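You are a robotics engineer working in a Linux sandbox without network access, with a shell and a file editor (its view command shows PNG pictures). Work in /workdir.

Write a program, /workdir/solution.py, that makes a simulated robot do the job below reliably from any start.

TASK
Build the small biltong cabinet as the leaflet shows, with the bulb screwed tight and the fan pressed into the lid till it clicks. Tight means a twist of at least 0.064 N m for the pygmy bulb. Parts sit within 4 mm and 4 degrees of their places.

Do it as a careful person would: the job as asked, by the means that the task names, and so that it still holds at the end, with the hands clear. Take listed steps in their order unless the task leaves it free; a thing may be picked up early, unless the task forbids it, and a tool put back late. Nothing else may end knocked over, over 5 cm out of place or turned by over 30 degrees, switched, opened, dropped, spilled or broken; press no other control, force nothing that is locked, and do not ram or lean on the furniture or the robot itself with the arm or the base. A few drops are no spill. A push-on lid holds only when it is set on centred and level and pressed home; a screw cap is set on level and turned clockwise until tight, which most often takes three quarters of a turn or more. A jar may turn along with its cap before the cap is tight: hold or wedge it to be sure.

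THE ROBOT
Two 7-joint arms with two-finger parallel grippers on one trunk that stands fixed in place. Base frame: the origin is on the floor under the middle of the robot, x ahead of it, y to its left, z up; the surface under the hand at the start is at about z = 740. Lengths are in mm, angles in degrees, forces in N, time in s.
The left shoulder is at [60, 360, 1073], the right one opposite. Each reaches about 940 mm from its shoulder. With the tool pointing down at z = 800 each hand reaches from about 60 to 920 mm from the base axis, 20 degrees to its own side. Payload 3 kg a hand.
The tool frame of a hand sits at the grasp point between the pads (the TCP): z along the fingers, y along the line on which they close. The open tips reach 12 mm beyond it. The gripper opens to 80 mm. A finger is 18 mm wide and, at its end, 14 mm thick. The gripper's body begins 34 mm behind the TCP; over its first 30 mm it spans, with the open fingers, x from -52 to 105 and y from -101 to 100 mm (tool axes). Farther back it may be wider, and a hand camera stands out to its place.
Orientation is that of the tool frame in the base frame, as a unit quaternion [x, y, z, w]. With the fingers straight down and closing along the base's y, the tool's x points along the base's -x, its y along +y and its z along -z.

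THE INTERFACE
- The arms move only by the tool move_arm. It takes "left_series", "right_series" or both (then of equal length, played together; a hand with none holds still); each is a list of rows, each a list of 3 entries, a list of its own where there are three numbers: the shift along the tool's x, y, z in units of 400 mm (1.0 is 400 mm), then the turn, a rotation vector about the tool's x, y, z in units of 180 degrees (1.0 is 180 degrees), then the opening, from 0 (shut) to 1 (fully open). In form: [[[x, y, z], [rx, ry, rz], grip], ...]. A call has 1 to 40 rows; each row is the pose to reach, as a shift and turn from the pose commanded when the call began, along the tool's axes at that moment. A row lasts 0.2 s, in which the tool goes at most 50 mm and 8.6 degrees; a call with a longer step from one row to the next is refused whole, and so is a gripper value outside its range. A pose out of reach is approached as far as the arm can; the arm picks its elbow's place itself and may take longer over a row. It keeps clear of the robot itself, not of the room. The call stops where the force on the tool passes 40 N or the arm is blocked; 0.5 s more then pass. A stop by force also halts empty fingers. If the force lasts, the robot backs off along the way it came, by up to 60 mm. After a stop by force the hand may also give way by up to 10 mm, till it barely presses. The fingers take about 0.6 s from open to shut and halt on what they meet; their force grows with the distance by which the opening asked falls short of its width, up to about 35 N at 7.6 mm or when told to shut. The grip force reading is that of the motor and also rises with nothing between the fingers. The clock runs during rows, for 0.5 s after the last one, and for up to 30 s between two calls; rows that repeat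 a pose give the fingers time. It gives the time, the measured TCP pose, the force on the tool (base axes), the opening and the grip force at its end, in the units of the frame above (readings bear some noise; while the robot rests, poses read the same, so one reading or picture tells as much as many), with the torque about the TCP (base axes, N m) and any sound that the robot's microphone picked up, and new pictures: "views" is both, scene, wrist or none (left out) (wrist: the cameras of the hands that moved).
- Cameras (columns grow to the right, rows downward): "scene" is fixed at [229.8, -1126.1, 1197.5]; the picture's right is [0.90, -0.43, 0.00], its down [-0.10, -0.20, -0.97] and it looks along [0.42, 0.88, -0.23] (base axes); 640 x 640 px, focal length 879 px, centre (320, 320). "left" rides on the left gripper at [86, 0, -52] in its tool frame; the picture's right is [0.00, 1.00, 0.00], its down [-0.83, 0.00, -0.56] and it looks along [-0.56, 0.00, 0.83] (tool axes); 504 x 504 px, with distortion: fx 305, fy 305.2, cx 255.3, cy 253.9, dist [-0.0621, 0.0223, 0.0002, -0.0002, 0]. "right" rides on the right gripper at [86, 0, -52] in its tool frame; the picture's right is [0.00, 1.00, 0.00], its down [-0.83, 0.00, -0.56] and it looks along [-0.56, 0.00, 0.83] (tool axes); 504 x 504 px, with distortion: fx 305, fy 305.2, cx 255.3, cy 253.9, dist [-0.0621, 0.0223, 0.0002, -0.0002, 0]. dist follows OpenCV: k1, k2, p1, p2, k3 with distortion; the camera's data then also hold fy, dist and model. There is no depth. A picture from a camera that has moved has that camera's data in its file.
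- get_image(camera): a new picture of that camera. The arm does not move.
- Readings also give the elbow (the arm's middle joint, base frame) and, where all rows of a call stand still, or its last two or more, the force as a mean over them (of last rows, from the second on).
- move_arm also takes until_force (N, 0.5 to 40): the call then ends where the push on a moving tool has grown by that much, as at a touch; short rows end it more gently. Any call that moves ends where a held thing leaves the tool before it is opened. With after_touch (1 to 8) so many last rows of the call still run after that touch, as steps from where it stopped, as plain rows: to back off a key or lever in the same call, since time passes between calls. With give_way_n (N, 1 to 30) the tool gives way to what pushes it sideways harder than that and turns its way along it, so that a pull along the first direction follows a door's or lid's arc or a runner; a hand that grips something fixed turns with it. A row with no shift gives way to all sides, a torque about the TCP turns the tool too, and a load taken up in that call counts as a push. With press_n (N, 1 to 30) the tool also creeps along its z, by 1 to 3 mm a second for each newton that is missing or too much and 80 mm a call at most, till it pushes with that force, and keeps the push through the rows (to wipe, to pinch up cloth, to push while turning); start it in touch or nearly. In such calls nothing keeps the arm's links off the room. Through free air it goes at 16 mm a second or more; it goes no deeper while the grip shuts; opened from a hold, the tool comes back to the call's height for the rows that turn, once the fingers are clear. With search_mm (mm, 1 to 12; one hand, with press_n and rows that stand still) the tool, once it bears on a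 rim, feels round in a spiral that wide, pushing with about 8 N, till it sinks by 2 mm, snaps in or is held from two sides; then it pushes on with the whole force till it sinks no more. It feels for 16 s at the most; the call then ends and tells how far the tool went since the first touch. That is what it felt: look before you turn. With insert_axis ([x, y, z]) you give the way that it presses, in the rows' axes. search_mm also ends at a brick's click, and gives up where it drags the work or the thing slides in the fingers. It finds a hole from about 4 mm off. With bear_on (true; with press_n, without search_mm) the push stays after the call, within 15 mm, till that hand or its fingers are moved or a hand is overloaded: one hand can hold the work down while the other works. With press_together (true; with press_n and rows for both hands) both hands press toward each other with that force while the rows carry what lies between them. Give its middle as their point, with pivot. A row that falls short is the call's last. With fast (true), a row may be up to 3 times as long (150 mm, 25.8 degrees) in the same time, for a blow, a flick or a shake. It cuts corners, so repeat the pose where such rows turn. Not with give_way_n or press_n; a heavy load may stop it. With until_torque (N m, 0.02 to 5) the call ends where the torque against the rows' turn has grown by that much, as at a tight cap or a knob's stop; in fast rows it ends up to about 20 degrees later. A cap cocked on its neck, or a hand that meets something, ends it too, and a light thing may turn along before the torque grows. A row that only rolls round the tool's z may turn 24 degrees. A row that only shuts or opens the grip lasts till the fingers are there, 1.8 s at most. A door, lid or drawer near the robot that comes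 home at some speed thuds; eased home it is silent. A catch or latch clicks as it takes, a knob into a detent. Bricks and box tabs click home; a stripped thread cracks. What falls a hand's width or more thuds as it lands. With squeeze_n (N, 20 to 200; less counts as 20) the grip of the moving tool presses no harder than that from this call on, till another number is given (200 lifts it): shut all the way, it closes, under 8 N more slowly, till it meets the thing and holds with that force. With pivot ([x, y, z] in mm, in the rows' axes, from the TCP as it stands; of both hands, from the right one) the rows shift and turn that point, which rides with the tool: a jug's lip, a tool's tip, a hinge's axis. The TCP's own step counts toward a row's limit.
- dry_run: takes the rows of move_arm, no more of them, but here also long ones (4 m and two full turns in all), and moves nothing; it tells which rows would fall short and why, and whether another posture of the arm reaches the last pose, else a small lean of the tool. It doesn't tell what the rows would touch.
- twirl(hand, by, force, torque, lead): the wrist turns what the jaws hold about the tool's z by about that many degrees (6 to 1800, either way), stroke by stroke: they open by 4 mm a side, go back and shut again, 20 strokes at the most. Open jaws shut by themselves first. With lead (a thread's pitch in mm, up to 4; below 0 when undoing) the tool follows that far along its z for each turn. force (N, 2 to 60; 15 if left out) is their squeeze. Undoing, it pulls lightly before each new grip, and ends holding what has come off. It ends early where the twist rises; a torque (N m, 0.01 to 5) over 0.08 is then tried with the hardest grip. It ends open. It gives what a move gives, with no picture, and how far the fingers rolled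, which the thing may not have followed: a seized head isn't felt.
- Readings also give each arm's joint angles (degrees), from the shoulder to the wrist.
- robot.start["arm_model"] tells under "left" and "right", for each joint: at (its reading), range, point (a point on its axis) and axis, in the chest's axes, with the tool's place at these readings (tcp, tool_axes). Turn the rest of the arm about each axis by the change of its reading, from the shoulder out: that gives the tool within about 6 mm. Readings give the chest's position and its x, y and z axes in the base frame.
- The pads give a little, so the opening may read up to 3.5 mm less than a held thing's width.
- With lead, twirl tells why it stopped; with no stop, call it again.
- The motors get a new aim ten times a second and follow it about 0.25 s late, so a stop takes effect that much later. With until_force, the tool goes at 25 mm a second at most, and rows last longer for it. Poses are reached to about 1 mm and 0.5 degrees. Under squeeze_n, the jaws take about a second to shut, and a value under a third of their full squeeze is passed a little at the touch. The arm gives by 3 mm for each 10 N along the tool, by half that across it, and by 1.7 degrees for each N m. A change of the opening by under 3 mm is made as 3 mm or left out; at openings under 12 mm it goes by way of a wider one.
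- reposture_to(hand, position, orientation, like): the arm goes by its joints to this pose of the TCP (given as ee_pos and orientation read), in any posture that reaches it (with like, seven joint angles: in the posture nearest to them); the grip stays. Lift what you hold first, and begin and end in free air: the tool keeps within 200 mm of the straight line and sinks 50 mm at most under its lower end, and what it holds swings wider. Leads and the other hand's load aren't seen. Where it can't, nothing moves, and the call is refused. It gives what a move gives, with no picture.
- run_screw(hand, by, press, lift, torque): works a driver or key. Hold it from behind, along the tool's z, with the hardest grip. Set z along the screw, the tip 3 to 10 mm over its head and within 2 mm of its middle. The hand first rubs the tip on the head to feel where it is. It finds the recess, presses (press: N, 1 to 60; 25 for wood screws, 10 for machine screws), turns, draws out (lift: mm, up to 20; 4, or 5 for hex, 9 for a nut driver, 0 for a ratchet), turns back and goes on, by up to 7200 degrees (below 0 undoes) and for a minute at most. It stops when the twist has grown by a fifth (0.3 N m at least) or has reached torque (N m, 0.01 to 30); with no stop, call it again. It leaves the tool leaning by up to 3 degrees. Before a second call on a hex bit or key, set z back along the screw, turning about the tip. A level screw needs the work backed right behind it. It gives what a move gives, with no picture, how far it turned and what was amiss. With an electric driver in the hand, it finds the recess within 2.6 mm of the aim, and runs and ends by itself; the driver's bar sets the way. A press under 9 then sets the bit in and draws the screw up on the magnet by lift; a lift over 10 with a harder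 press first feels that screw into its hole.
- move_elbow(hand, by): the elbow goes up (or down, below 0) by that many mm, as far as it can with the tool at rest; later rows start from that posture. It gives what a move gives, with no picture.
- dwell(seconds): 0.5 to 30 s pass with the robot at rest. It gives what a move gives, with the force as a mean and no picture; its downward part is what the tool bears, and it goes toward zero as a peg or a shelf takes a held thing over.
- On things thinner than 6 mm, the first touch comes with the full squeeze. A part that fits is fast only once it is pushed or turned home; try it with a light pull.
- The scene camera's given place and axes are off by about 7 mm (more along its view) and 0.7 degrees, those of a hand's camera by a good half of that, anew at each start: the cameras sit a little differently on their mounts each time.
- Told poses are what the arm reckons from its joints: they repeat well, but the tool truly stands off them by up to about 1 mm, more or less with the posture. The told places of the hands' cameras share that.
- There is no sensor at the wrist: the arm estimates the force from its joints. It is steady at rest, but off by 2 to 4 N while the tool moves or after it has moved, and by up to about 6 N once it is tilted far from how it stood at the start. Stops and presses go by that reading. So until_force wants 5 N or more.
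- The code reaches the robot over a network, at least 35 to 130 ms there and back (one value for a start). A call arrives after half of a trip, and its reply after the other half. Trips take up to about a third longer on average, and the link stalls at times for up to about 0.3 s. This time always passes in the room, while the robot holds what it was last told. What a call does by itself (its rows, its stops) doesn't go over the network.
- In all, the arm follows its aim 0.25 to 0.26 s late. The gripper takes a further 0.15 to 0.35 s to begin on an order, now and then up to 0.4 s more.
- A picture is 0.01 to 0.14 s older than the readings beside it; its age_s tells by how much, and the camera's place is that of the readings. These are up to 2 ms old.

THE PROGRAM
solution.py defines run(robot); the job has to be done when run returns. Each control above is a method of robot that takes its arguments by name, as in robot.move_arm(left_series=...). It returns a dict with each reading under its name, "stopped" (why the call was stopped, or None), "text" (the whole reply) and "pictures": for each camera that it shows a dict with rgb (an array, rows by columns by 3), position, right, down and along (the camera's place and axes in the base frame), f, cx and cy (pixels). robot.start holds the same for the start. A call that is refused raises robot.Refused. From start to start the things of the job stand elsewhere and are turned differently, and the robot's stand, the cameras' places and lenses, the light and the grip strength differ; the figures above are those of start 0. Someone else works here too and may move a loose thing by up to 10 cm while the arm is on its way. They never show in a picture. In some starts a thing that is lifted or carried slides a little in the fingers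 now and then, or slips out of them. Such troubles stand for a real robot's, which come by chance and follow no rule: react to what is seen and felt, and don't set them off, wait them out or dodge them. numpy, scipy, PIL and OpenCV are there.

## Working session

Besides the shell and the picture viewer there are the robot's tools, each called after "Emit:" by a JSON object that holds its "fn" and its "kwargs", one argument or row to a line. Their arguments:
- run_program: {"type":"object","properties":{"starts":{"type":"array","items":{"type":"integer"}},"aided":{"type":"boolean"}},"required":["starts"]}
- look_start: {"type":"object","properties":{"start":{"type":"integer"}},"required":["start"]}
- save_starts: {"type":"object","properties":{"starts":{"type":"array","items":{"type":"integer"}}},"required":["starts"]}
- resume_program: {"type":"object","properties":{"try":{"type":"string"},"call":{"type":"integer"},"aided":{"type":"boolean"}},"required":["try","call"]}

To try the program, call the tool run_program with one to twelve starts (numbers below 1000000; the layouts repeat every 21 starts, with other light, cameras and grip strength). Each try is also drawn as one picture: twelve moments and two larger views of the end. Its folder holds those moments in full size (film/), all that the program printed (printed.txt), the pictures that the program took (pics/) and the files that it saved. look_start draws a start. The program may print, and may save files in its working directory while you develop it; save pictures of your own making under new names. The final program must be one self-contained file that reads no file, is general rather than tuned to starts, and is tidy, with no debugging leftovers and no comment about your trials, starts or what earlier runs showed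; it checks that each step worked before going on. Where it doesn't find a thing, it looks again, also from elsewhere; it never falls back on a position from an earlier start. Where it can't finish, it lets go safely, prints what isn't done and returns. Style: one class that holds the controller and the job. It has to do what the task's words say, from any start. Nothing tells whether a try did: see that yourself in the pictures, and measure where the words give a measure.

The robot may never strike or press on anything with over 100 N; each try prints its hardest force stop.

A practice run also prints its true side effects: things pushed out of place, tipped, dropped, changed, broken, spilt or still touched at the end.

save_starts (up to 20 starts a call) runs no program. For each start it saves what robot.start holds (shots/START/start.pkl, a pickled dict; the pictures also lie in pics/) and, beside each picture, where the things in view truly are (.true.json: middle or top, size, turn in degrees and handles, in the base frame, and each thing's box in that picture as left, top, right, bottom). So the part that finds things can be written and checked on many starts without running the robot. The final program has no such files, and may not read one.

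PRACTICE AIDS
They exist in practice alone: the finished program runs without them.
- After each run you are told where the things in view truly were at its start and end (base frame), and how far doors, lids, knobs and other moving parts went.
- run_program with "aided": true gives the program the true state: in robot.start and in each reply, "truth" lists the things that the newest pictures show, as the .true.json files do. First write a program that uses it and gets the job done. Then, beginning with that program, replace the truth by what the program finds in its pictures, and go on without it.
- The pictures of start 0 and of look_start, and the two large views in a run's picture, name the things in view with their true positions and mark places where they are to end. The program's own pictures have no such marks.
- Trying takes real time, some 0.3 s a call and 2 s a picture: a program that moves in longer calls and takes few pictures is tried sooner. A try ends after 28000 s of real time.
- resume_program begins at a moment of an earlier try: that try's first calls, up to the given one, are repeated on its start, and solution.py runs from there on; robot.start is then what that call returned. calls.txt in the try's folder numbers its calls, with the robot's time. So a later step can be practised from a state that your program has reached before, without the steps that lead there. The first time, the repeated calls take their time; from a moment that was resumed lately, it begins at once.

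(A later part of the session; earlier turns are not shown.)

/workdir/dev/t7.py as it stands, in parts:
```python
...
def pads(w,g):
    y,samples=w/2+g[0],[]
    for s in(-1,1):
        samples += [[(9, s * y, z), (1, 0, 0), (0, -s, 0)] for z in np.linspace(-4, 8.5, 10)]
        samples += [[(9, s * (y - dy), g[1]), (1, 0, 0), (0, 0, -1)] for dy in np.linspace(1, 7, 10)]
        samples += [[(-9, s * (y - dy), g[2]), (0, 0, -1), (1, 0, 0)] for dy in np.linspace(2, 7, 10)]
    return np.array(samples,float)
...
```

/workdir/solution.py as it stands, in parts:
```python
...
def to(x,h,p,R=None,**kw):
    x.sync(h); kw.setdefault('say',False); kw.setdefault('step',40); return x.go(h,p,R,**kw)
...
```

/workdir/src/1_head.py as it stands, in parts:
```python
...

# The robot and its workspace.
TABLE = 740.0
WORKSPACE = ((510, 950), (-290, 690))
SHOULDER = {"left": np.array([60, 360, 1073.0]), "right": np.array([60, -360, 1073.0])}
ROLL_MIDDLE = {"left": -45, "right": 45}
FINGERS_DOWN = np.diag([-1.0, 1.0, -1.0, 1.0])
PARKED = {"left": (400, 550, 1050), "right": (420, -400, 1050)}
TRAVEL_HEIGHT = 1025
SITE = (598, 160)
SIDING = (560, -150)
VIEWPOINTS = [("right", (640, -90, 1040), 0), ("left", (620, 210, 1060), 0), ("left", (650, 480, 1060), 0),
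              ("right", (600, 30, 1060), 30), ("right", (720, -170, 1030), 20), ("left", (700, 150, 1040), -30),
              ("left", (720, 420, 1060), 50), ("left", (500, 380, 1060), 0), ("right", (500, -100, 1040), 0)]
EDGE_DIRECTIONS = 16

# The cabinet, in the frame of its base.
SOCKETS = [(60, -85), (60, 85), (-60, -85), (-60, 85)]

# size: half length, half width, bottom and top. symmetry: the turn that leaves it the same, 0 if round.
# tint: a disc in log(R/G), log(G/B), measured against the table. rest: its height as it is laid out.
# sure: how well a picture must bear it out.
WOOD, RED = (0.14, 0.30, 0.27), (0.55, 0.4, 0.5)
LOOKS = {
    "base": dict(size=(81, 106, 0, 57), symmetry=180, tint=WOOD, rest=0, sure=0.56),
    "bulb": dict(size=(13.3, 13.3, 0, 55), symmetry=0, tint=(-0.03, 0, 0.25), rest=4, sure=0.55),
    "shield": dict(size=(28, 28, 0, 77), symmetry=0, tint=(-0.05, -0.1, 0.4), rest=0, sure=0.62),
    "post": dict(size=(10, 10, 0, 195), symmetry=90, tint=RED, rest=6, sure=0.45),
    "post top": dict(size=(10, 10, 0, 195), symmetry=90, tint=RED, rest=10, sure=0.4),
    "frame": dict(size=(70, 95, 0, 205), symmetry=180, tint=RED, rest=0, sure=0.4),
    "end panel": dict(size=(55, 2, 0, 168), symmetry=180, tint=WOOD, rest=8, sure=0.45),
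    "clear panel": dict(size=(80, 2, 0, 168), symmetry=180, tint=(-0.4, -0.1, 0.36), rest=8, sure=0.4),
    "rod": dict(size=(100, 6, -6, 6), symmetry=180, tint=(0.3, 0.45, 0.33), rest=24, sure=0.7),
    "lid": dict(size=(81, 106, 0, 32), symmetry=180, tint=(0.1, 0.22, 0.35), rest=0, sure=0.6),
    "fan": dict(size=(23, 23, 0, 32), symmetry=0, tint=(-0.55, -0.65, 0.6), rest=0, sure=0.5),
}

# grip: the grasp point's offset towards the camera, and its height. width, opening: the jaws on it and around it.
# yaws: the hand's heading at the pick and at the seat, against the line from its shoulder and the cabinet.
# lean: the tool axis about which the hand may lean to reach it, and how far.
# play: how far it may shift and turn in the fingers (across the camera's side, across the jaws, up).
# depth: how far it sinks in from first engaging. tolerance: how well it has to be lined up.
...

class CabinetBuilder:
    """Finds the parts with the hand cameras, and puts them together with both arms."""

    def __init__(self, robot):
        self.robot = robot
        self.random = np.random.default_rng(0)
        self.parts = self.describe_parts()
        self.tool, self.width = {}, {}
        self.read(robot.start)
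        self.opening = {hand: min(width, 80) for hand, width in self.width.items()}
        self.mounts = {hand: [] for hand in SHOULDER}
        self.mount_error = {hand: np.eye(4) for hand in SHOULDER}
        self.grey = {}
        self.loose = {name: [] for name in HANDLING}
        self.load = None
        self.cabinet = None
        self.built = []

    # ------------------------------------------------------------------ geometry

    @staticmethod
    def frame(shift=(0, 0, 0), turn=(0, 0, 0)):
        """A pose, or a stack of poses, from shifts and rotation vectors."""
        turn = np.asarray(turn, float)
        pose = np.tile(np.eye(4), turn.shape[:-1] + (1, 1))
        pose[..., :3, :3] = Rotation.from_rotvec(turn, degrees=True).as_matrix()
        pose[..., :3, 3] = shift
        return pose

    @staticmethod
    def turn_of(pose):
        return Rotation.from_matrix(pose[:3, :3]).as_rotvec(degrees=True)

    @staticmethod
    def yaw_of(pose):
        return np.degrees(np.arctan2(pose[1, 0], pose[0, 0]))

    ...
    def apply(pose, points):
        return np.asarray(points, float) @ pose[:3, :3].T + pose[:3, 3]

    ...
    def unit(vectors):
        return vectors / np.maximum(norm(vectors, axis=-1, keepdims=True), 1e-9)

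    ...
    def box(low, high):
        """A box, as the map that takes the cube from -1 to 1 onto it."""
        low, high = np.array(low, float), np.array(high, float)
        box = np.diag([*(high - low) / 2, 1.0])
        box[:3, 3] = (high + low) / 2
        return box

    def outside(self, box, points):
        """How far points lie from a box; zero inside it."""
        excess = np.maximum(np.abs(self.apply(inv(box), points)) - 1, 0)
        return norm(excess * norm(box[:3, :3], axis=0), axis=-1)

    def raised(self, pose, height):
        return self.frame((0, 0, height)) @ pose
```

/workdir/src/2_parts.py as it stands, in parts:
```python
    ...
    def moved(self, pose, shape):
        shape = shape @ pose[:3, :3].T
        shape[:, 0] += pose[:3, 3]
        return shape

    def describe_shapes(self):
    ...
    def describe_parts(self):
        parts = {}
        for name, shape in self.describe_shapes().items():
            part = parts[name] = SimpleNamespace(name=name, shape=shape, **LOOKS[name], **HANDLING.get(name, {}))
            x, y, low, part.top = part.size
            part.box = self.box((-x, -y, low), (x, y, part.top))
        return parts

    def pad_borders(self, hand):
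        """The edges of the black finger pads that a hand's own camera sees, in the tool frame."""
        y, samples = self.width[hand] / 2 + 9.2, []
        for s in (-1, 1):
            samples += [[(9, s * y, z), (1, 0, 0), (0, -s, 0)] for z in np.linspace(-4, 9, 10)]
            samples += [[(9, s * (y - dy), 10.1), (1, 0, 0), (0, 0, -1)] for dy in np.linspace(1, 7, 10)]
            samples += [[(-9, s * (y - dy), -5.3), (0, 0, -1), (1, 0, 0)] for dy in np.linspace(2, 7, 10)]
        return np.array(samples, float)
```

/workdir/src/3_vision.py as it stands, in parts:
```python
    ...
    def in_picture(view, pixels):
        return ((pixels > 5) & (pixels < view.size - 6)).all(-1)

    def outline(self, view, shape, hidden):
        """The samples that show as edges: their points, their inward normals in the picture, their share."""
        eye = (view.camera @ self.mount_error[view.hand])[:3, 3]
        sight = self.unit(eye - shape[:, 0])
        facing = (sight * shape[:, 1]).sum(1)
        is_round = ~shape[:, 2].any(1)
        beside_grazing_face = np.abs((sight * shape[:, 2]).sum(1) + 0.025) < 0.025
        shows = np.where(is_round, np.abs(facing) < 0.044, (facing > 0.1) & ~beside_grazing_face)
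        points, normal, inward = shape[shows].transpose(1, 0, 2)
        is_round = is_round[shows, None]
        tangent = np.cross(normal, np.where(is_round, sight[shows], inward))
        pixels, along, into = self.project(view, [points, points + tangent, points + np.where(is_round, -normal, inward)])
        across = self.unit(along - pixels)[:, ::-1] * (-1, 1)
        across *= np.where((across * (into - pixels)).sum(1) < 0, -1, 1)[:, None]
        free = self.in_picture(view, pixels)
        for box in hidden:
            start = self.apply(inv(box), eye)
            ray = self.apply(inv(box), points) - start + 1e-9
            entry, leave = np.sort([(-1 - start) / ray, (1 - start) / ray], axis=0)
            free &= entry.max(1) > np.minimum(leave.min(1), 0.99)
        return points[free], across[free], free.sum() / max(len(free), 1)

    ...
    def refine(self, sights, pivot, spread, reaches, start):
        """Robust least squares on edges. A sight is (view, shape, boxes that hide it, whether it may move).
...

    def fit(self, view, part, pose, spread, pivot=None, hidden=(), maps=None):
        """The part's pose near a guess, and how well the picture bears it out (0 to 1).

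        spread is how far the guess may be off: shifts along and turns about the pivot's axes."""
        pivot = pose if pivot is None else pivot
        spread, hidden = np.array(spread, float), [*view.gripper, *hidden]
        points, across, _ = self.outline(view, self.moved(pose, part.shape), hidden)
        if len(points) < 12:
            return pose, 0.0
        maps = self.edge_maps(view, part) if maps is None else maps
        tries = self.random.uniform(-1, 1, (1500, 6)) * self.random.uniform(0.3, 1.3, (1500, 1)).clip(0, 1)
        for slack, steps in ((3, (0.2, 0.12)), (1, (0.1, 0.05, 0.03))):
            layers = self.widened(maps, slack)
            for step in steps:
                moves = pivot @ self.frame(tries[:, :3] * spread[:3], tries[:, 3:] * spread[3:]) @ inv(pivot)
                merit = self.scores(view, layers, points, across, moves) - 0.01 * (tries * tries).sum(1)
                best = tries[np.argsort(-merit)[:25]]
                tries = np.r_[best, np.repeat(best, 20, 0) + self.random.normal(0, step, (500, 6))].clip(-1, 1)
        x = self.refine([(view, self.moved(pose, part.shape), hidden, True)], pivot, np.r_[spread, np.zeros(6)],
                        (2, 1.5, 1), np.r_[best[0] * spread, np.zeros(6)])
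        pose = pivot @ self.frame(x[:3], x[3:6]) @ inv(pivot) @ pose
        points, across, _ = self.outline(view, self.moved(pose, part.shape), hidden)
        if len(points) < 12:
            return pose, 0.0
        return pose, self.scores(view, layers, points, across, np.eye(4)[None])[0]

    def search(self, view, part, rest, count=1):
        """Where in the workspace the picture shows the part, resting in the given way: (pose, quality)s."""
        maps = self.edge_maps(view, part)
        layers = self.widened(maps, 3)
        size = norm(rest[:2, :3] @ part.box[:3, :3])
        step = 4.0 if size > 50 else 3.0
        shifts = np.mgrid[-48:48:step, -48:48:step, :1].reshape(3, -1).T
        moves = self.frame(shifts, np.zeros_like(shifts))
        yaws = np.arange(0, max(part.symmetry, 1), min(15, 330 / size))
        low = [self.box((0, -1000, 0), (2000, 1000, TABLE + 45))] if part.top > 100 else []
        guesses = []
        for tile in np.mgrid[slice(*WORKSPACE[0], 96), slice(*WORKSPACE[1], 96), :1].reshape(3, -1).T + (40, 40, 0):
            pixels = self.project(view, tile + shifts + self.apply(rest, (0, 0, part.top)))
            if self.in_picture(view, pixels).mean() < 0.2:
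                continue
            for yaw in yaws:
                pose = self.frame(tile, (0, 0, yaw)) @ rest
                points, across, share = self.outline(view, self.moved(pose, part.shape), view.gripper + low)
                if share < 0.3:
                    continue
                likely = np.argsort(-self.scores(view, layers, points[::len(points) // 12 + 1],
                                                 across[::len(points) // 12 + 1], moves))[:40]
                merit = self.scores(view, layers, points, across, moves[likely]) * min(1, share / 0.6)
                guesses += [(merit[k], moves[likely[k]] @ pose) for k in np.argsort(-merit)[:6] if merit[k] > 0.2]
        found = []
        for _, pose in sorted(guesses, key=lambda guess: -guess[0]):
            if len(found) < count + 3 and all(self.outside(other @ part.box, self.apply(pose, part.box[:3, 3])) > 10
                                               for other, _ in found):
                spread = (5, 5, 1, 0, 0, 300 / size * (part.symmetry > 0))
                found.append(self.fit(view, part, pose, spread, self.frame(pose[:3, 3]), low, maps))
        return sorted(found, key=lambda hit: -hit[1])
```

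View /tmp/m.png

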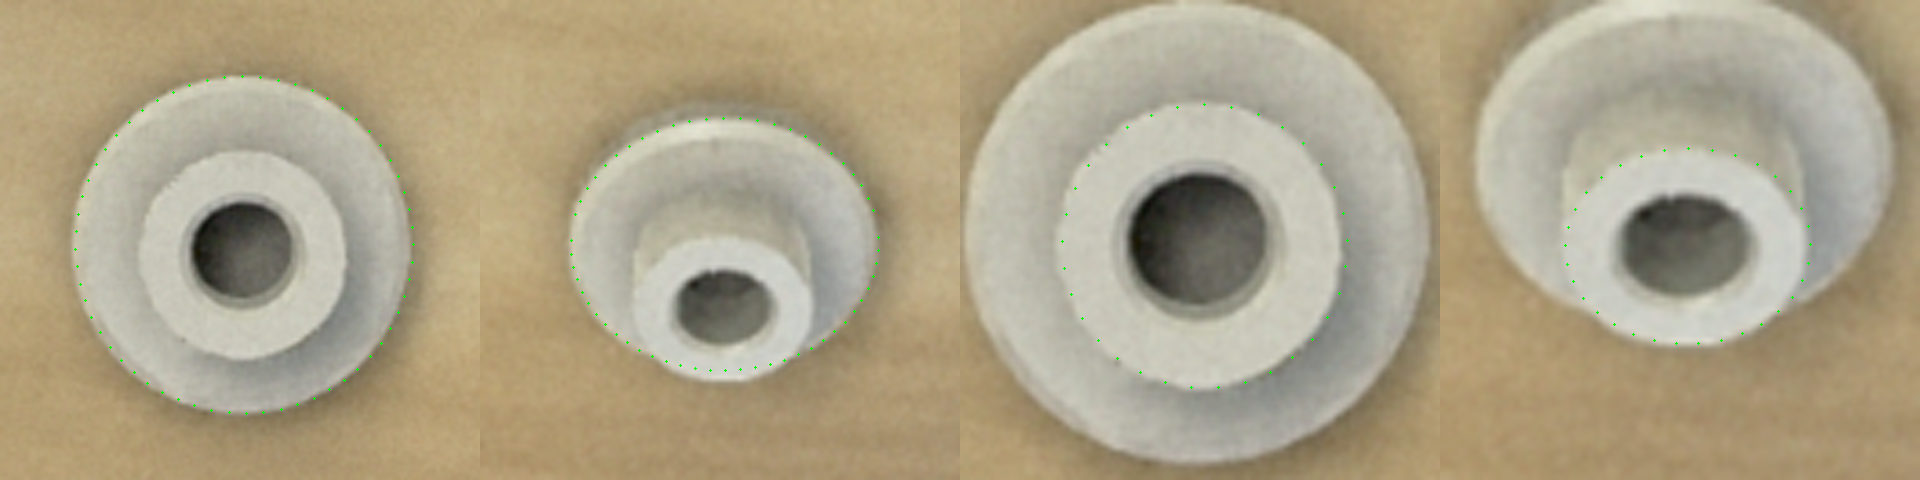

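```bash
cd /workdir/src; python3 - <<'E'
s=open('1_head.py').read()
a=s.index('# The robot and its workspace.'); b=s.index('class CabinetBuilder')
s=s[:a]+'''# The robot and its workspace.
TABLE = 740.0
WORKSPACE = ((510, 950), (-290, 690))
SHOULDER = {"left": np.array([60, 360, 1073.0]), "right": np.array([60, -360, 1073.0])}
REACH = 712
ROLL_MIDDLE = {"left": -45, "right": 45}
FINGERS_DOWN = np.diag([-1.0, 1.0, -1.0, 1.0])
PARKED = {"left": (400, 550, 1050), "right": (420, -400, 1050)}
TRAVEL_HEIGHT = 1025
HOVER = 8

# Both hands reach the site with their fingers straight down; the siding is clear of the finished cabinet.
SITE = (598, 160)
SIDING = (560, -150)

# Survey: hand, its place, its heading. Calibration: distance, heading, pitch, roll.
VIEWPOINTS = [("left", (640, 470, 1060), 35), ("left", (620, 230, 1060), 0), ("right", (640, -90, 1040), 0),
              ("right", (600, 30, 1060), 30), ("right", (720, -170, 1030), 20), ("left", (700, 150, 1040), -30),
              ("left", (720, 420, 1060), 70), ("left", (500, 380, 1060), 0), ("right", (500, -100, 1040), 0)]
CALIBRATION_VIEWS = [(260, 0, 0, 0), (180, 0, -25, 0), (230, 70, -10, 0), (330, 35, 0, 0), (220, 20, -10, -18),
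                     (220, -20, -10, 18), (230, -70, -10, 0)]
EDGE_DIRECTIONS = 16

# The leaflet's steps after the base: the part, its place and its turn in the base's frame.
SOCKETS = [(60, -85), (60, 85), (-60, -85), (-60, 85)]
STEPS = [("bulb", (0, 0, 44.5), 0), ("shield", (0, 0, 34.5), 0), *[("post", (x, y, 10), 0) for x, y in SOCKETS],
         *[("end panel", (0, y, 35), 0) for y in (-85, 85)], *[("clear panel", (x, 0, 35), 90) for x in (-60, 60)],
         *[("rod", (x, 0, 188), 90) for x in (31, 0, -31)], ("lid", (0, 0, 197), 0), ("fan", (0, 0, 214), 0)]

# size: half length, half width, bottom and top. symmetry: the turn that leaves it the same, 0 if round.
# tint: a disc in log(R/G), log(G/B), measured against the table. rest: its height as it is laid out.
# sure: how well a picture must bear it out.
WOOD, RED = (0.14, 0.30, 0.27), (0.55, 0.4, 0.5)
LOOKS = {
    "base": dict(size=(81, 106, 0, 34.5), symmetry=180, tint=WOOD, rest=0, sure=0.56),
    "lid": dict(size=(81, 106, 0, 15.5), symmetry=180, tint=(0.1, 0.22, 0.35), rest=0, sure=0.6),
    "post": dict(size=(10, 10, 0, 195), symmetry=90, tint=RED, rest=6, sure=0.45),
    "end panel": dict(size=(55, 2, 0, 168), symmetry=180, tint=WOOD, rest=8, sure=0.45),
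    "clear panel": dict(size=(80, 2, 0, 168), symmetry=180, tint=(-0.4, -0.1, 0.36), rest=8, sure=0.4),
    "rod": dict(size=(100, 6, -6, 6), symmetry=180, tint=(0.3, 0.45, 0.33), rest=24, sure=0.7),
    "fan": dict(size=(23, 23, 0, 32), symmetry=0, tint=(-0.55, -0.65, 0.6), rest=0, sure=0.5),
    "shield": dict(size=(28, 28, 0, 69), symmetry=0, tint=(-0.05, -0.1, 0.4), rest=0, sure=0.62),
    "bulb": dict(size=(13.3, 13.3, 0, 55), symmetry=0, tint=(-0.03, 0, 0.25), rest=4, sure=0.55),
    "post top": dict(size=(10, 10, 0, 195), symmetry=90, tint=RED, rest=10, sure=0.4),
    "frame": dict(size=(70, 95, 0, 205), symmetry=180, tint=RED, rest=0, sure=0.4),
}

# grip: the grasp point's offset towards the camera, its height, and the steps in which the hand may turn round it.
# jaws: their width on it and around it, and their squeeze. heading: the hand's best one, against its arm.
# lean: the tool axis about which the hand may lean to reach it, and how far.
# play: how far it may shift along and turn about the heading, the jaws' line and the vertical in the fingers.
# overlook: the offset from its seat, outwards and up, at which the camera sees both. rim: the height at which it
# would be caught if it missed. stop: the height at which it comes to rest. tolerance: how well it is lined up.
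HANDLING = {
    "base": dict(hands=("left", "right"), grip=(0, 57, 10), jaws=(27.5, 60, 200), heading=0, lean=(1, 48),
                 play=(4, 1, 4, 1, 5, 12)),
    "bulb": dict(hands=("right",), grip=(0, 42, 10), jaws=(26.5, 48, 20), heading=0, lean=(1, 0),
                 play=(1, 0.7, 5, 0, 3, 0), overlook=(0, 110), rim=12, stop=7.5, tolerance=0.7),
    "shield": dict(hands=("right", "left"), grip=(0, 63, 10), jaws=(56.2, 80, 20), heading=180, lean=(1, 48),
                   play=(4, 1, 6, 0, 5, 0), overlook=(0, 100), rim=5.5, stop=0, tolerance=0.8),
    "post": dict(hands=("left",), grip=(0, 172.5, 90), jaws=(20.2, 44, 200), heading=0, lean=(0, 0),
                 play=(4, 0.8, 8, 0.6, 4, 0.8), overlook=(0, 55), rim=24.5, stop=0, tolerance=0.4),
    "end panel": dict(hands=("left",), grip=(15.5, 145.5, 180), jaws=(4, 28, 200), heading=0, lean=(0, 9),
                      play=(5, 0.5, 8, 0.2, 4, 0.3), overlook=(30, 182), rim=170, stop=0, tolerance=0.6),
    "clear panel": dict(hands=("left",), grip=(45, 145.5, 180), jaws=(4, 28, 200), heading=0, lean=(0, 9),
                        play=(5, 0.5, 8, 0.2, 4, 0.3), overlook=(30, 182), rim=170, stop=0, tolerance=0.6),
    "rod": dict(hands=("right",), grip=(20, 2.5, 180), jaws=(10.8, 18, 200), heading=0, lean=(1, 0),
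                play=(8, 0.6, 2.5, 0, 4, 0.6), overlook=(0, 120), rim=21, stop=0, tolerance=0.9),
    "lid": dict(hands=("right",), grip=(0, 31.5, 10), jaws=(53.2, 80, 200), heading=0, lean=(1, 48),
                play=(3, 1, 3, 0.6, 3, 12), overlook=(0, 35), rim=8, stop=0, tolerance=1.0),
    "fan": dict(hands=("right",), grip=(0, 29, 10), jaws=(44.8, 66, 200), heading=0, lean=(1, 36),
                play=(2, 0.8, 3, 0, 4, 0), overlook=(0, 110), rim=15, stop=1.2, tolerance=0.6),
}


'''+s[b:]
a=s.index('        self.tool, self.width = {}, {}'); b=s.index('    # ------------------------------------------------------------------ geometry')
s=s[:a]+'''        self.tool, self.width, self.sounds = {}, {}, ""
        self.read(robot.start)
        self.opening = {hand: min(width, 80) for hand, width in self.width.items()}
        self.mounts = {hand: [] for hand in SHOULDER}
        self.mount_error = {hand: np.eye(4) for hand in SHOULDER}
        self.grey = {}
        self.loose = []  # (part, pose) of what is known to lie about
        self.built = []  # (part, place in the cabinet)
        self.load = None
        self.cabinet = None

'''+s[b:]
s+='''
    @staticmethod
    def wrapped(angle, period=360):
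        return (angle + period / 2) % period - period / 2

    def centre(self, part, pose):
        return self.apply(pose, part.box[:3, 3])
'''
open('1_head.py','w').write(s)

s=open('2_parts.py').read()
s=s.replace('''        parts = {}
        for name, shape in self.describe_shapes().items():
            part = parts[name] = SimpleNamespace(name=name, shape=shape, **LOOKS[name], **HANDLING.get(name, {}))
            x, y, low, part.top = part.size
            part.box = self.box((-x, -y, low), (x, y, part.top))
''','''        parts, shapes = {}, self.describe_shapes()
        for name, looks in LOOKS.items():
            part = parts[name] = SimpleNamespace(name=name, shape=shapes[name], **looks, **HANDLING.get(name, {}))
            x, y, low, part.top = part.size
            part.box = self.box((-x, -y, low), (x, y, part.top))
            ticks = [np.linspace(a, b, int((b - a) / 12) + 3) for a, b in ((-x, x), (-y, y), (low, part.top))]
            part.bulk = np.stack(np.meshgrid(*ticks), -1).reshape(-1, 3)
            if not part.symmetry:
                part.bulk[:, :2] *= x / np.maximum(norm(part.bulk[:, :2], axis=1, keepdims=True), x)
''')
s=s.replace('+ 9.2, []','+ 9.4, []').replace('10.1), (1, 0, 0)','9.95), (1, 0, 0)').replace('-5.3), (0, 0, -1)','-4.95), (0, 0, -1)').replace('np.linspace(-4, 9, 10)','np.linspace(-4, 8.5, 10)')
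open('2_parts.py','w').write(s)

s=open('3_vision.py').read()
s=s.replace('np.minimum(leave.min(1), 0.99)','np.minimum(leave.min(1), 0.97)')
s=s.replace('''    def fit(self, view, part, pose, spread, pivot=None, hidden=(), maps=None):''','''    def things(self):
        """All parts whose poses are known, but for the one in the hand."""
        return self.loose + [(part, self.cabinet @ place) for part, place in self.built]

    def screens(self, view, part, pose):
        """The boxes that may hide some of a part: the gripper, the other parts, a tall part's rack."""
        others = self.things()
        if self.load:
            others.append((self.load.part, self.tool[self.load.hand] @ self.load.held))
        boxes = [at @ other.box for other, at in others if norm(self.centre(other, at) - self.centre(part, pose)) > 15]
        if part.top > 100:
            boxes.append(self.box((0, -1000, 0), (2000, 1000, TABLE + 45)))
        return view.gripper + boxes

    def fit(self, view, part, pose, spread, pivot=None, maps=None):''')
s=s.replace('''        pivot = pose if pivot is None else pivot
        spread, hidden = np.array(spread, float), [*view.gripper, *hidden]
''','''        pivot = pose if pivot is None else pivot
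        spread, hidden = np.array(spread, float), self.screens(view, part, pose)
        spread[5] *= part.symmetry > 0
''')
s=s.replace('''        low = [self.box((0, -1000, 0), (2000, 1000, TABLE + 45))] if part.top > 100 else []
''','''        hidden = self.screens(view, part, rest)[::-1][:part.top > 100] + view.gripper
''')
s=s.replace('view.gripper + low)','hidden)')
s=s.replace('''            if self.in_picture(view, pixels).mean() < 0.2:''','''            if self.in_picture(view, pixels).mean() < 0.2 or norm(tile[:2] - view.camera[:2, 3]) > 440:''')
s=s.replace('''                spread = (5, 5, 1, 0, 0, 300 / size * (part.symmetry > 0))
                found.append(self.fit(view, part, pose, spread, self.frame(pose[:3, 3]), low, maps))''','''                found.append(self.fit(view, part, pose, (5, 5, 1, 0, 0, 300 / size), self.frame(pose[:3, 3]), maps))''')
s=s.replace('self.apply(pose, part.box[:3, 3])) > 10','self.centre(part, pose)) > 10')
open('3_vision.py','w').write(s)
E
cat > 4_motion.py <<'E'
    # ------------------------------------------------------------------ moving

    def read(self, reply):
        for hand in SHOULDER:
            turn = Rotation.from_quat(reply[hand + "_orientation"]).as_rotvec(degrees=True)
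            self.tool[hand] = self.frame(reply[hand + "_ee_pos"], turn)
            self.width[hand] = reply[hand + "_gripper_width"]
        self.sounds += str(reply.get("heard", ""))
        return reply

    def call(self, control, **arguments):
        """One call to the robot. A load that has left the fingers ends the step."""
        try:
            reply = self.read(getattr(self.robot, control)(**arguments))
        except self.robot.Refused as refusal:
            raise RuntimeError(f"a move was refused: {refusal}") from refusal
        load = self.load
        if load and self.width[load.hand] < 0.6 * load.part.jaws[0]:
            self.load = None
            raise RuntimeError(f"the {load.part.name} slipped out of the fingers")
        return reply

    def attitude(self, heading, pitch=0, roll=0):
        """Fingers down with the camera looking along the heading, then leant about the tool's y and x."""
        return (self.frame(turn=(0, 0, heading)) @ FINGERS_DOWN
                @ self.frame(turn=(0, -pitch, 0)) @ self.frame(turn=(roll, 0, 0)))

    @staticmethod
    def bearing(hand, pose):
        x, y, _ = pose[:3, 3] - SHOULDER[hand]
        return np.degrees(np.arctan2(y, x))

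    def split(self, hand, pose):
        """A tool pose as position, lean and heading; the heading is counted from the middle of the wrist's range."""
        lean = self.unit(np.cross((0, 0, -1), pose[:3, 2])) * np.degrees(np.arccos(min(1, -pose[2, 2])))
        middle = self.bearing(hand, pose) + ROLL_MIDDLE[hand]
        heading = middle + self.wrapped(self.yaw_of(self.frame(turn=-lean) @ pose @ FINGERS_DOWN) - middle)
        return np.r_[pose[:3, 3], lean[:2], heading]

    def path(self, hand, goal, step, eased=False):
        """Poses from here to the goal, turning the way round that the wrist allows."""
        start = self.split(hand, self.tool[hand])
        change = self.split(hand, goal) - start
        count = int(max(norm(change[:3]) / step, (norm(change[3:5]) + abs(change[5])) / 8)) + 1
        strides = np.r_[1 / 3, 2 / 3, np.ones(max(count - 2, 0)), 2 / 3, 1 / 3] if eased else np.ones(count)
        states = start + np.outer(np.cumsum(strides) / strides.sum(), change)
        return [self.frame(state[:3], (*state[3:5], 0)) @ self.attitude(state[5]) for state in states]

    def play(self, hand, poses, **options):
        shifts = inv(self.tool[hand]) @ np.array(poses)
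        rows = [[(shift[:3, 3] / 400).tolist(), (self.turn_of(shift) / 180).tolist(), self.opening[hand] / 80]
                for shift in shifts]
        return self.call("move_arm", **{hand + "_series": rows}, **options)

    def move(self, hand, goal, step, **options):
        """Go straight to the goal, in as many calls as it takes. Tells whether the arm was stopped."""
        for _ in range(8):
            poses = self.path(hand, goal, step, eased=not options)
            turning = norm(self.split(hand, goal)[3:] - self.split(hand, self.tool[hand])[3:]) > 140
            batch = poses[:18 if turning else 40]
            stopped = bool(self.play(hand, batch, **options)["stopped"])
            if stopped or len(batch) == len(poses):
                break
        return stopped

    def go(self, hand, goal, step=40):
        """A move through free air, seen through to its end."""
        for _ in range(3):
            miss = inv(self.tool[hand]) @ goal
            if norm(miss[:3, 3]) < 2.5 and norm(self.turn_of(miss)) < 1.2:
                return
            if self.move(hand, goal, step):
                raise RuntimeError("the hand met something on its way")
        if norm(self.tool[hand][:3, 3] - goal[:3, 3]) > 10:
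            raise RuntimeError("the hand doesn't get there")

    def set_jaws(self, hand, opening, **options):
        self.opening[hand] = opening
        self.play(hand, [self.tool[hand]] * 3, **options)

    def overreach(self, hand, pose):
        """How far a tool pose lies beyond the arm's reach; below zero within it."""
        wrist = self.apply(pose, (0, 0, -207)) - SHOULDER[hand]
        along = wrist @ pose[:3, 2]
        return np.hypot(along, norm(wrist - along * pose[:3, 2]) - 88) - REACH

    def in_reach(self, hand, pose):
        """The pose, drawn towards the shoulder as far as the arm needs."""
        inward = self.frame(2 * self.unit((SHOULDER[hand] - pose[:3, 3]) * (1, 1, 0)))
        for _ in range(200):
            if self.overreach(hand, pose) > 0:
                pose = inward @ pose
        return pose

    def strain(self, hand, pose, heading):
        """How awkward a tool pose is for the arm, given the best heading; infinite if it is out of range."""
        state, beyond = self.split(hand, pose), self.overreach(hand, pose)
        roll = state[5] - self.bearing(hand, pose)
        if beyond > 4 or abs(roll - ROLL_MIDDLE[hand]) > 150:
            return np.inf
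        return 0.1 * abs(self.wrapped(roll - heading)) + 0.5 * norm(state[3:5]) + max(0, beyond + 14)

    def body_boxes(self):
        """The gripper's body, its camera and the wrist, in the tool frame."""
        return [self.box((-52, -101, -100), (45, 101, -34)), self.box((45, -45, -100), (105, 45, -34)),
                self.box((-65, -65, -270), (65, 65, -100))]

    def finger_box(self, opening):
        return self.box((-10, -opening / 2 - 15, -34), (10, opening / 2 + 15, 12))

    def obstacles(self, things):
        return np.concatenate([np.zeros((1, 3))] + [self.apply(pose, part.bulk) for part, pose in things])

    def clearance(self, pose, boxes, points):
        """The least distance from boxes that ride with the tool to the points and to the table."""
        near = points[np.abs(points - pose[:3, 3]).max(1) < 300]
        boxes = pose @ np.array(boxes)
        lowest = (boxes[:, 2, 3] - np.abs(boxes[:, 2, :3]).sum(1)).min()
        return min([lowest - TABLE] + [self.outside(box, near).min(initial=np.inf) for box in boxes])

    def clear_height(self, hand, goal):
        """The height at which the hand, with its load, passes over everything between here and the goal."""
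        height = max(self.tool[hand][2, 3], goal[2, 3])
        if not self.load or self.load.hand != hand:
            return max(height, TRAVEL_HEIGHT)
        boxes = self.body_boxes() + [self.load.held @ self.load.part.box]
        points = self.obstacles(self.things())
        for pose in self.path(hand, goal, 20):
            while self.clearance(self.raised(pose, height - pose[2, 3]), boxes, points) < 22:
                height += 5
        return height

    def fly(self, hand, goal):
        """Up, across and down to the goal."""
        height = self.clear_height(hand, goal)
        for pose in (self.tool[hand], goal):
            self.go(hand, self.in_reach(hand, self.raised(pose, height - pose[2, 3])))
        self.go(hand, self.in_reach(hand, goal))

    def park(self, hand):
        if norm(self.tool[hand][:3, 3] - PARKED[hand]) > 20:
            self.fly(hand, self.frame(PARKED[hand]) @ self.attitude(0))

    def travel(self, hand, goal):
        self.park("left" if hand == "right" else "right")
        self.fly(hand, goal)

    def aimed(self, hand, target, distance, attitude):
        """The tool pose from which the camera looks at the target."""
        return self.frame(target - self.apply(attitude @ self.mounts[hand][0], (0, 0, distance))) @ attitude

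E
cat > 5_job.py <<'E'
    # ------------------------------------------------------------------ finding the parts

    def missing(self, part):
        """How many of a kind are neither built in nor known to lie somewhere."""
        needed = sum(name == part.name for name, _, _ in STEPS) or 1
        return needed - sum(other is part for other, _ in self.loose + self.built)

    def scan(self, view, parts):
        """Note the missing parts that a picture shows where nothing else is known to be."""
        for part in parts:
            if self.missing(part):
                for pose, quality in self.search(view, part, self.frame((0, 0, TABLE + part.rest)), self.missing(part)):
                    bulk = self.apply(pose, part.bulk)
                    free = all(np.mean(self.outside(at @ other.box, bulk) < 2) < 0.08 for other, at in self.things())
                    if quality > part.sure and free and self.missing(part):
                        self.loose.append((part, pose))

    def survey(self, parts):
        """Look from one viewpoint after another till none of these parts is missing."""
        for hand, position, heading in VIEWPOINTS:
            if any(self.missing(part) for part in parts):
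                self.travel(hand, self.frame(position) @ self.attitude(heading))
                self.scan(self.look(hand), parts)

    def landmark(self):
        """What shows best of the cabinet as far as it is built, and its place in it."""
        places = {part.name: place for part, place in self.built}
        if "lid" in places:
            return self.parts["lid"], places["lid"]
        return self.parts["base" if self.missing_in_cabinet("post") else "frame"], np.eye(4)

    def missing_in_cabinet(self, name):
        return sum(step[0] == name for step in STEPS) - sum(part.name == name for part, _ in self.built)

    def see_cabinet(self, view):
        """Measure anew where the cabinet stands. Tells whether the picture shows it about where it was."""
        part, place = self.landmark()
        pose, quality = self.fit(view, part, self.cabinet @ place, (7, 7, 2, 0, 0, 3))
        if quality > 0.8 * part.sure:
            self.cabinet = pose @ inv(place)
        return quality > 0.8 * part.sure

    def find_cabinet(self, hand):
        """Look at the cabinet from above, from several sides if need be, and search for it if it was moved."""
        part, place = self.landmark()
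        for turn in (0, 50, -50):
            attitude = self.attitude(self.bearing(hand, self.cabinet) + turn)
            self.travel(hand, self.aimed(hand, self.apply(self.cabinet @ place, (0, 0, part.top)), 250, attitude))
            view = self.look(hand)
            if self.see_cabinet(view):
                return
            built, self.built = self.built, []
            hits = self.search(view, part, self.frame((0, 0, (self.cabinet @ place)[2, 3])))
            self.built = built
            for pose, quality in hits[:1]:
                if quality > part.sure:
                    self.cabinet = self.nearest_turn(part, pose, self.cabinet @ place) @ inv(place)
                    return
        raise RuntimeError("the cabinet is not to be seen")

    def nearest_turn(self, part, pose, wanted):
        """Of the poses that look the same, the one that is turned most like the wanted one."""
        turn = self.yaw_of(inv(pose) @ wanted)
        return pose @ self.frame(turn=(0, 0, turn - self.wrapped(turn, part.symmetry or 1e-3)))

    def calibrate(self, hand):
        """Find how a camera truly sits on its mount, from views of the base and of the hand's own pads."""
        base, views = self.parts["base"], []
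        self.opening[hand] = 80
        self.find_cabinet(hand)
        for distance, heading, pitch, roll in CALIBRATION_VIEWS:
            attitude = self.attitude(self.bearing(hand, self.cabinet) + heading, pitch, roll)
            pose = self.in_reach(hand, self.aimed(hand, self.apply(self.cabinet, (0, 0, base.top)), distance, attitude))
            if self.clearance(pose, self.body_boxes(), self.obstacles(self.things())) > 30:
                self.go(hand, pose)
                views.append(self.look(hand))
        spread = np.array([10, 10, 2, 0, 0, 3, 8, 8, 8, 1.5, 1.5, 1.5])
        shape = self.moved(self.cabinet, base.shape)
        sights = [(view, shape, self.screens(view, base, self.cabinet), True) for view in views]
        x = self.refine(sights, self.cabinet, spread, (8, 5, 3, 2), np.zeros(12))
        sights += [(view, self.moved(view.tool, self.pad_borders(hand)), [], False) for view in views[:4]]
        x = self.refine(sights, self.cabinet, spread, (6, 4, 3, 2, 1.5), x)
        self.cabinet = self.cabinet @ self.frame(x[:3], x[3:6])
        self.mount_error[hand] = self.mount_error[hand] @ self.frame(x[6:9], x[9:])

    # ------------------------------------------------------------------ picking up and letting go

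    def choose_grasp(self, part, pose, things):
        """The easiest way to take a part that keeps clear of the other things; None if there is none."""
        offset, height, turn = part.grip
        axis, most = part.lean
        others, own = self.obstacles(things), self.apply(pose, part.bulk)
        ways = []
        for hand in part.hands:
            for heading in range(0, 360, turn):
                pivot = self.frame(turn=(0, 0, heading)) @ self.frame((-offset, 0, height))
                for lean in range(-most, most + 1, 3):
                    tool = pivot @ self.attitude(0, lean * axis, lean * (1 - axis))
                    cost = self.strain(hand, pose @ tool, part.heading) + 8 * part.hands.index(hand)
                    shut = pivot @ self.attitude(0, lean * axis)
                    ways.append(SimpleNamespace(part=part, hand=hand, cost=cost, tool=tool, held=inv(shut),
                                                pivot=inv(shut) @ pivot))
        best = SimpleNamespace(cost=1e3)
        for way in sorted(ways, key=lambda way: way.cost):
            if way.cost < best.cost:
                tool = pose @ way.tool
                gap = min(self.clearance(tool, self.body_boxes(), own) + 4,
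                          self.clearance(tool, self.body_boxes(), others) - 5,
                          self.clearance(tool, [self.finger_box(part.jaws[1])], others) + 3)
                way.cost += 2 * max(0, 15 - gap) if gap > 4 else np.inf
                best = min(best, way, key=lambda way: way.cost)
        return best if best.cost < 1e3 else None

    def standoff(self, part):
        """How far from its grasp the hand stands to see a part whole."""
        return max(part.top - part.grip[1], 0) + 55 + 0.5 * norm(part.size[:2])

    def next_loose(self, part):
        """The nearest loose part of a kind, taken off the list."""
        if not any(other is part for other, _ in self.loose):
            self.survey([part])
        distances = {k: norm(pose[:3, 3] - SHOULDER[part.hands[0]])
                     for k, (other, pose) in enumerate(self.loose) if other is part}
        if not distances:
            raise RuntimeError(f"no {part.name} is to be seen")
        return self.loose.pop(min(distances, key=distances.get))[1]

    def fetch(self, part):
        """Pick up a part, looking before the hand goes down and again before it shuts."""
        width, opening, squeeze = part.jaws
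        for _ in range(6):
            pose = self.next_loose(part)
            way = self.choose_grasp(part, pose, self.things())
            if not way:
                raise RuntimeError(f"the {part.name} can't be reached")
            hand, back = way.hand, way.tool @ self.frame((0, 0, -self.standoff(part)))
            self.opening[hand] = opening
            self.travel(hand, pose @ back)
            view = self.look(hand)
            pose, quality = self.fit(view, part, pose, (12, 12, 1.5, 0, 0, 5))
            if quality > 0.8 * part.sure:
                if self.close_in(way, pose):
                    self.set_jaws(hand, 0, squeeze_n=squeeze)
                    if abs(self.width[hand] - width) < 3:
                        self.load, way.origin = way, pose
                        return self.go(hand, self.raised(self.tool[hand], 40), 15)
                    self.set_jaws(hand, opening)
                self.go(hand, self.in_reach(hand, pose @ back), 20)
                view = self.look(hand)
            self.scan(view, [part])
        raise RuntimeError(f"the {part.name} can't be taken")

    def close_in(self, way, pose):
        """Bring the open fingers round a part. Tells whether they got there and it still stands between them."""
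        hand, part, grasp = way.hand, way.part, pose @ way.tool
        self.go(hand, self.in_reach(hand, grasp @ self.frame((0, 0, -self.standoff(part)))))
        self.move(hand, grasp @ self.frame((0, 0, -max(part.top - part.grip[1], 0) - 22)), 5, until_force=8)
        self.move(hand, grasp, 4, until_force=8)
        if norm(self.tool[hand][:3, 3] - grasp[:3, 3]) > 4:
            return False
        return part.rest > 0 or self.fit(self.look(hand), part, pose, (5, 5, 2, 0, 0, 2))[1] > 0.5 * part.sure

    def see_load(self, view):
        """Measure how the load lies in the fingers."""
        load = self.load
        for slide in (1, 3):
            spread = np.array(load.part.play) * (slide, 1, slide, 1, slide, 1)
            pose, quality = self.fit(view, load.part, view.tool @ load.held, spread, view.tool @ load.pivot)
            if quality > 0.6 * load.part.sure:
                load.held = inv(view.tool) @ pose
                return
        raise RuntimeError(f"the {load.part.name} is askew in the fingers")

    def load_pose(self):
        return self.tool[self.load.hand] @ self.load.held

    def sink(self, seat, height, force, step=2):
        """Lower the load to a height over its seat, or till it touches. Tells the height that it got to."""
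        hand = self.load.hand
        drop = self.load_pose()[2, 3] - seat[2, 3] - height
        if drop > 0:
            self.move(hand, self.raised(self.tool[hand], -drop), step, until_force=force)
        return self.load_pose()[2, 3] - seat[2, 3]

    def let_go(self):
        """Open, and rise to where the camera sees the part."""
        hand, part, self.load = self.load.hand, self.load.part, None
        self.set_jaws(hand, part.jaws[1])
        self.go(hand, self.raised(self.tool[hand], 35), 12)
        self.go(hand, self.in_reach(hand, self.raised(self.tool[hand], self.standoff(part) - 35)))

    def put_down(self, place):
        """Stand the load at a place."""
        load = self.load
        place = self.easiest_turn(place)
        self.travel(load.hand, self.raised(place, 40) @ inv(load.held))
        self.see_load(self.look(load.hand))
        for height in (40, HOVER + 4):
            self.go(load.hand, self.raised(place, height) @ inv(load.held), 15)
        if self.sink(place, -4, 7) > 5:
            raise RuntimeError(f"something is in the way of the {load.part.name}")
        self.let_go()
        return place

    # ------------------------------------------------------------------ fitting a part

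    def easiest_turn(self, seat):
        """Of the ways round in which the load fits its seat, the one that suits the arm."""
        load = self.load
        seats = [seat @ self.frame(turn=(0, 0, turn)) for turn in range(0, 360, load.part.symmetry or 10)]
        return min(seats, key=lambda seat: self.strain(load.hand, seat @ inv(load.held), load.part.heading))

    def between_supports(self, view, part, seat):
        """A seat, corrected by where the two posts or panels that take the part's ends truly stand."""
        kind, support = ("end panel", "end panel") if part.name == "rod" else ("post", "post top")
        poses = [pose for other, pose in self.things() if other.name == kind]
        poses = sorted(poses, key=lambda pose: norm(pose[:2, 3] - seat[:2, 3]))[:2]
        shifts = []
        for pose in poses:
            found, quality = self.fit(view, self.parts[support], pose, (2, 2, 0, 0, 0, 0))
            shifts.append((found - pose)[:3, 3] * (quality > 0.8 * self.parts[support].sure))
        span = poses[1][:3, 3] - poses[0][:3, 3]
        turn = np.degrees(np.cross(span, shifts[1] - shifts[0])[2] / (span @ span))
        return self.frame(np.mean(shifts, axis=0)) @ seat @ self.frame(turn=(0, 0, turn))

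    def inspect(self, place):
        """Carry the load to where the camera sees both it and the cabinet; measure both, and tell the seat."""
        load = self.load
        outward, up = load.part.overlook
        for _ in range(3):
            aside = self.frame(outward * self.unit(place[:3, 3] * (1, 1, 0)) + (0, 0, up))
            self.travel(load.hand, self.cabinet @ aside @ place @ inv(load.held))
            view = self.look(load.hand)
            self.see_load(view)
            if load.part.name == "lid":
                return self.cabinet @ place
            if self.see_cabinet(view):
                if load.part.name in ("end panel", "clear panel", "rod"):
                    return self.between_supports(view, load.part, self.cabinet @ place)
                return self.cabinet @ place
            self.find_cabinet(load.hand)
        raise RuntimeError("the cabinet is hidden")

    def line_up(self, seat):
        """Bring the load true over its seat. Each correction ends going down, as the insertion will."""
        hand, part = self.load.hand, self.load.part
        over = self.raised(seat, part.rim + HOVER)
        self.go(hand, self.raised(over, max(0, self.load_pose()[2, 3] - over[2, 3])) @ inv(self.load.held))
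        self.go(hand, self.raised(over, 3) @ inv(self.load.held), 20)
        ends = np.array([(-1, 0, 0), (1, 0, 0)]) * part.size[0] * (part.symmetry > 0)
        for attempt in range(6):
            pose = self.load_pose()
            turn = self.turn_of(over @ inv(pose))
            if attempt and np.abs(self.apply(over, ends) - self.apply(pose, ends))[:, :2].max() < part.tolerance:
                return
            turn *= np.abs(turn) > (0.35, 0.35, 0.1 if part.symmetry else 5)
            goal = self.frame(over[:3, 3], turn) @ self.frame(-pose[:3, 3]) @ self.tool[hand]
            self.play(hand, [self.raised(goal, height) for height in (6, 10, 7, 4, 2, 0)])

    def engages(self, seat):
        """Lower the load past the rim of its seat. Tells whether it went in."""
        part = self.load.part
        height = self.sink(seat, part.rim - 6, 7, 1.5)
        if height < part.rim - 2.5 and part.rim > 100:
            self.see_load(self.look(self.load.hand))
            ends = self.apply(inv(seat) @ self.load_pose(), [(-part.size[0], 0, 0), (part.size[0], 0, 0)])
            height = ends[:, 2].max()
        return height < part.rim - 2.5

    def slides_home(self, seat):
        """Lower an engaged load to its stop, with more force where it sticks."""
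        part = self.load.part
        for force in (8, 12, 18):
            self.sink(seat, part.stop + 12, force, 4)
            height = self.sink(seat, part.stop - 5, force, 1.5) - part.stop
            if height < 2.5:
                break
        return height < 8

    def set_in(self, place):
        """Set the load into its place, aiming anew and a little aside after each miss. Tells the seat."""
        hand, part = self.load.hand, self.load.part
        place = inv(self.cabinet) @ self.easiest_turn(self.cabinet @ place)
        for aside in ((0, 0), (0, 0), (1, 0), (-1, 0), (0, 1), (0, -1), (2, 0), (-2, 0), (0, 2), (0, -2)):
            seat = self.inspect(place)
            self.line_up(seat @ self.frame(1.5 * part.tolerance * np.array((*aside, 0))))
            if self.engages(seat) and self.slides_home(seat):
                return seat
            self.go(hand, self.raised(self.tool[hand], seat[2, 3] + part.rim + 15 - self.load_pose()[2, 3]), 10)
        raise RuntimeError(f"the {part.name} doesn't go in")

    def screw_tight(self):
        """Turn the bulb in till a twist well over the one asked for no longer moves it."""
        load = self.load
        self.play(load.hand, [self.tool[load.hand]] * 3, press_n=6)
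        self.load, tight = None, 0
        for _ in range(6):
            reply = self.call("twirl", hand=load.hand, by=90 if tight else 720, force=15, torque=0.15, lead=2.8)
            tight = tight + 1 if "rose to the torque" in reply["text"] else 0
            if tight == 2:
                break
        self.load = load
        return tight == 2

    def press_till_click(self, seat):
        for force in (14, 22, 30):
            if not self.clicked():
                self.sink(seat, -14, force, 1.5)

    def clicked(self):
        return "snap" in self.sounds or "click" in self.sounds

    def press_from_above(self, hand, part, pose, force):
        """Push a part that stands in its place down with the shut fingertips."""
        self.set_jaws(hand, 0)
        above = self.frame(self.apply(pose, (0, 0, part.top + 22))) @ self.attitude(self.split(hand, self.tool[hand])[5])
        self.go(hand, self.raised(above, 20))
        self.move(hand, self.raised(above, -32), 1.5, until_force=force)
        self.go(hand, self.in_reach(hand, self.raised(above, self.standoff(part) - 30)), 20)
        self.set_jaws(hand, part.jaws[1])

    def offset_from(self, hand, part, seat):
        """Look at a part that was let go: its pose, and how far its furthest corner is from where it belongs."""
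        pose, quality = self.fit(self.look(hand), part, seat, (2, 2, 10, 1, 1, 3))
        offsets = norm(self.apply(pose, part.bulk) - self.apply(seat, part.bulk), axis=1)
        return pose, offsets.mean() if quality > 0.6 * part.sure else np.inf

    def install(self, part, place):
        """One of the leaflet's steps, checked by eye."""
        if part.name == "lid":
            self.find_cabinet(part.hands[0])
        self.fetch(part)
        hand, self.sounds = self.load.hand, ""
        seat = self.set_in(place)
        fast = True
        if part.name == "bulb":
            fast = self.screw_tight()
        if part.name == "fan":
            self.press_till_click(seat)
        self.let_go()
        if part.name == "fan":
            if not self.clicked():
                self.press_from_above(hand, part, seat, 30)
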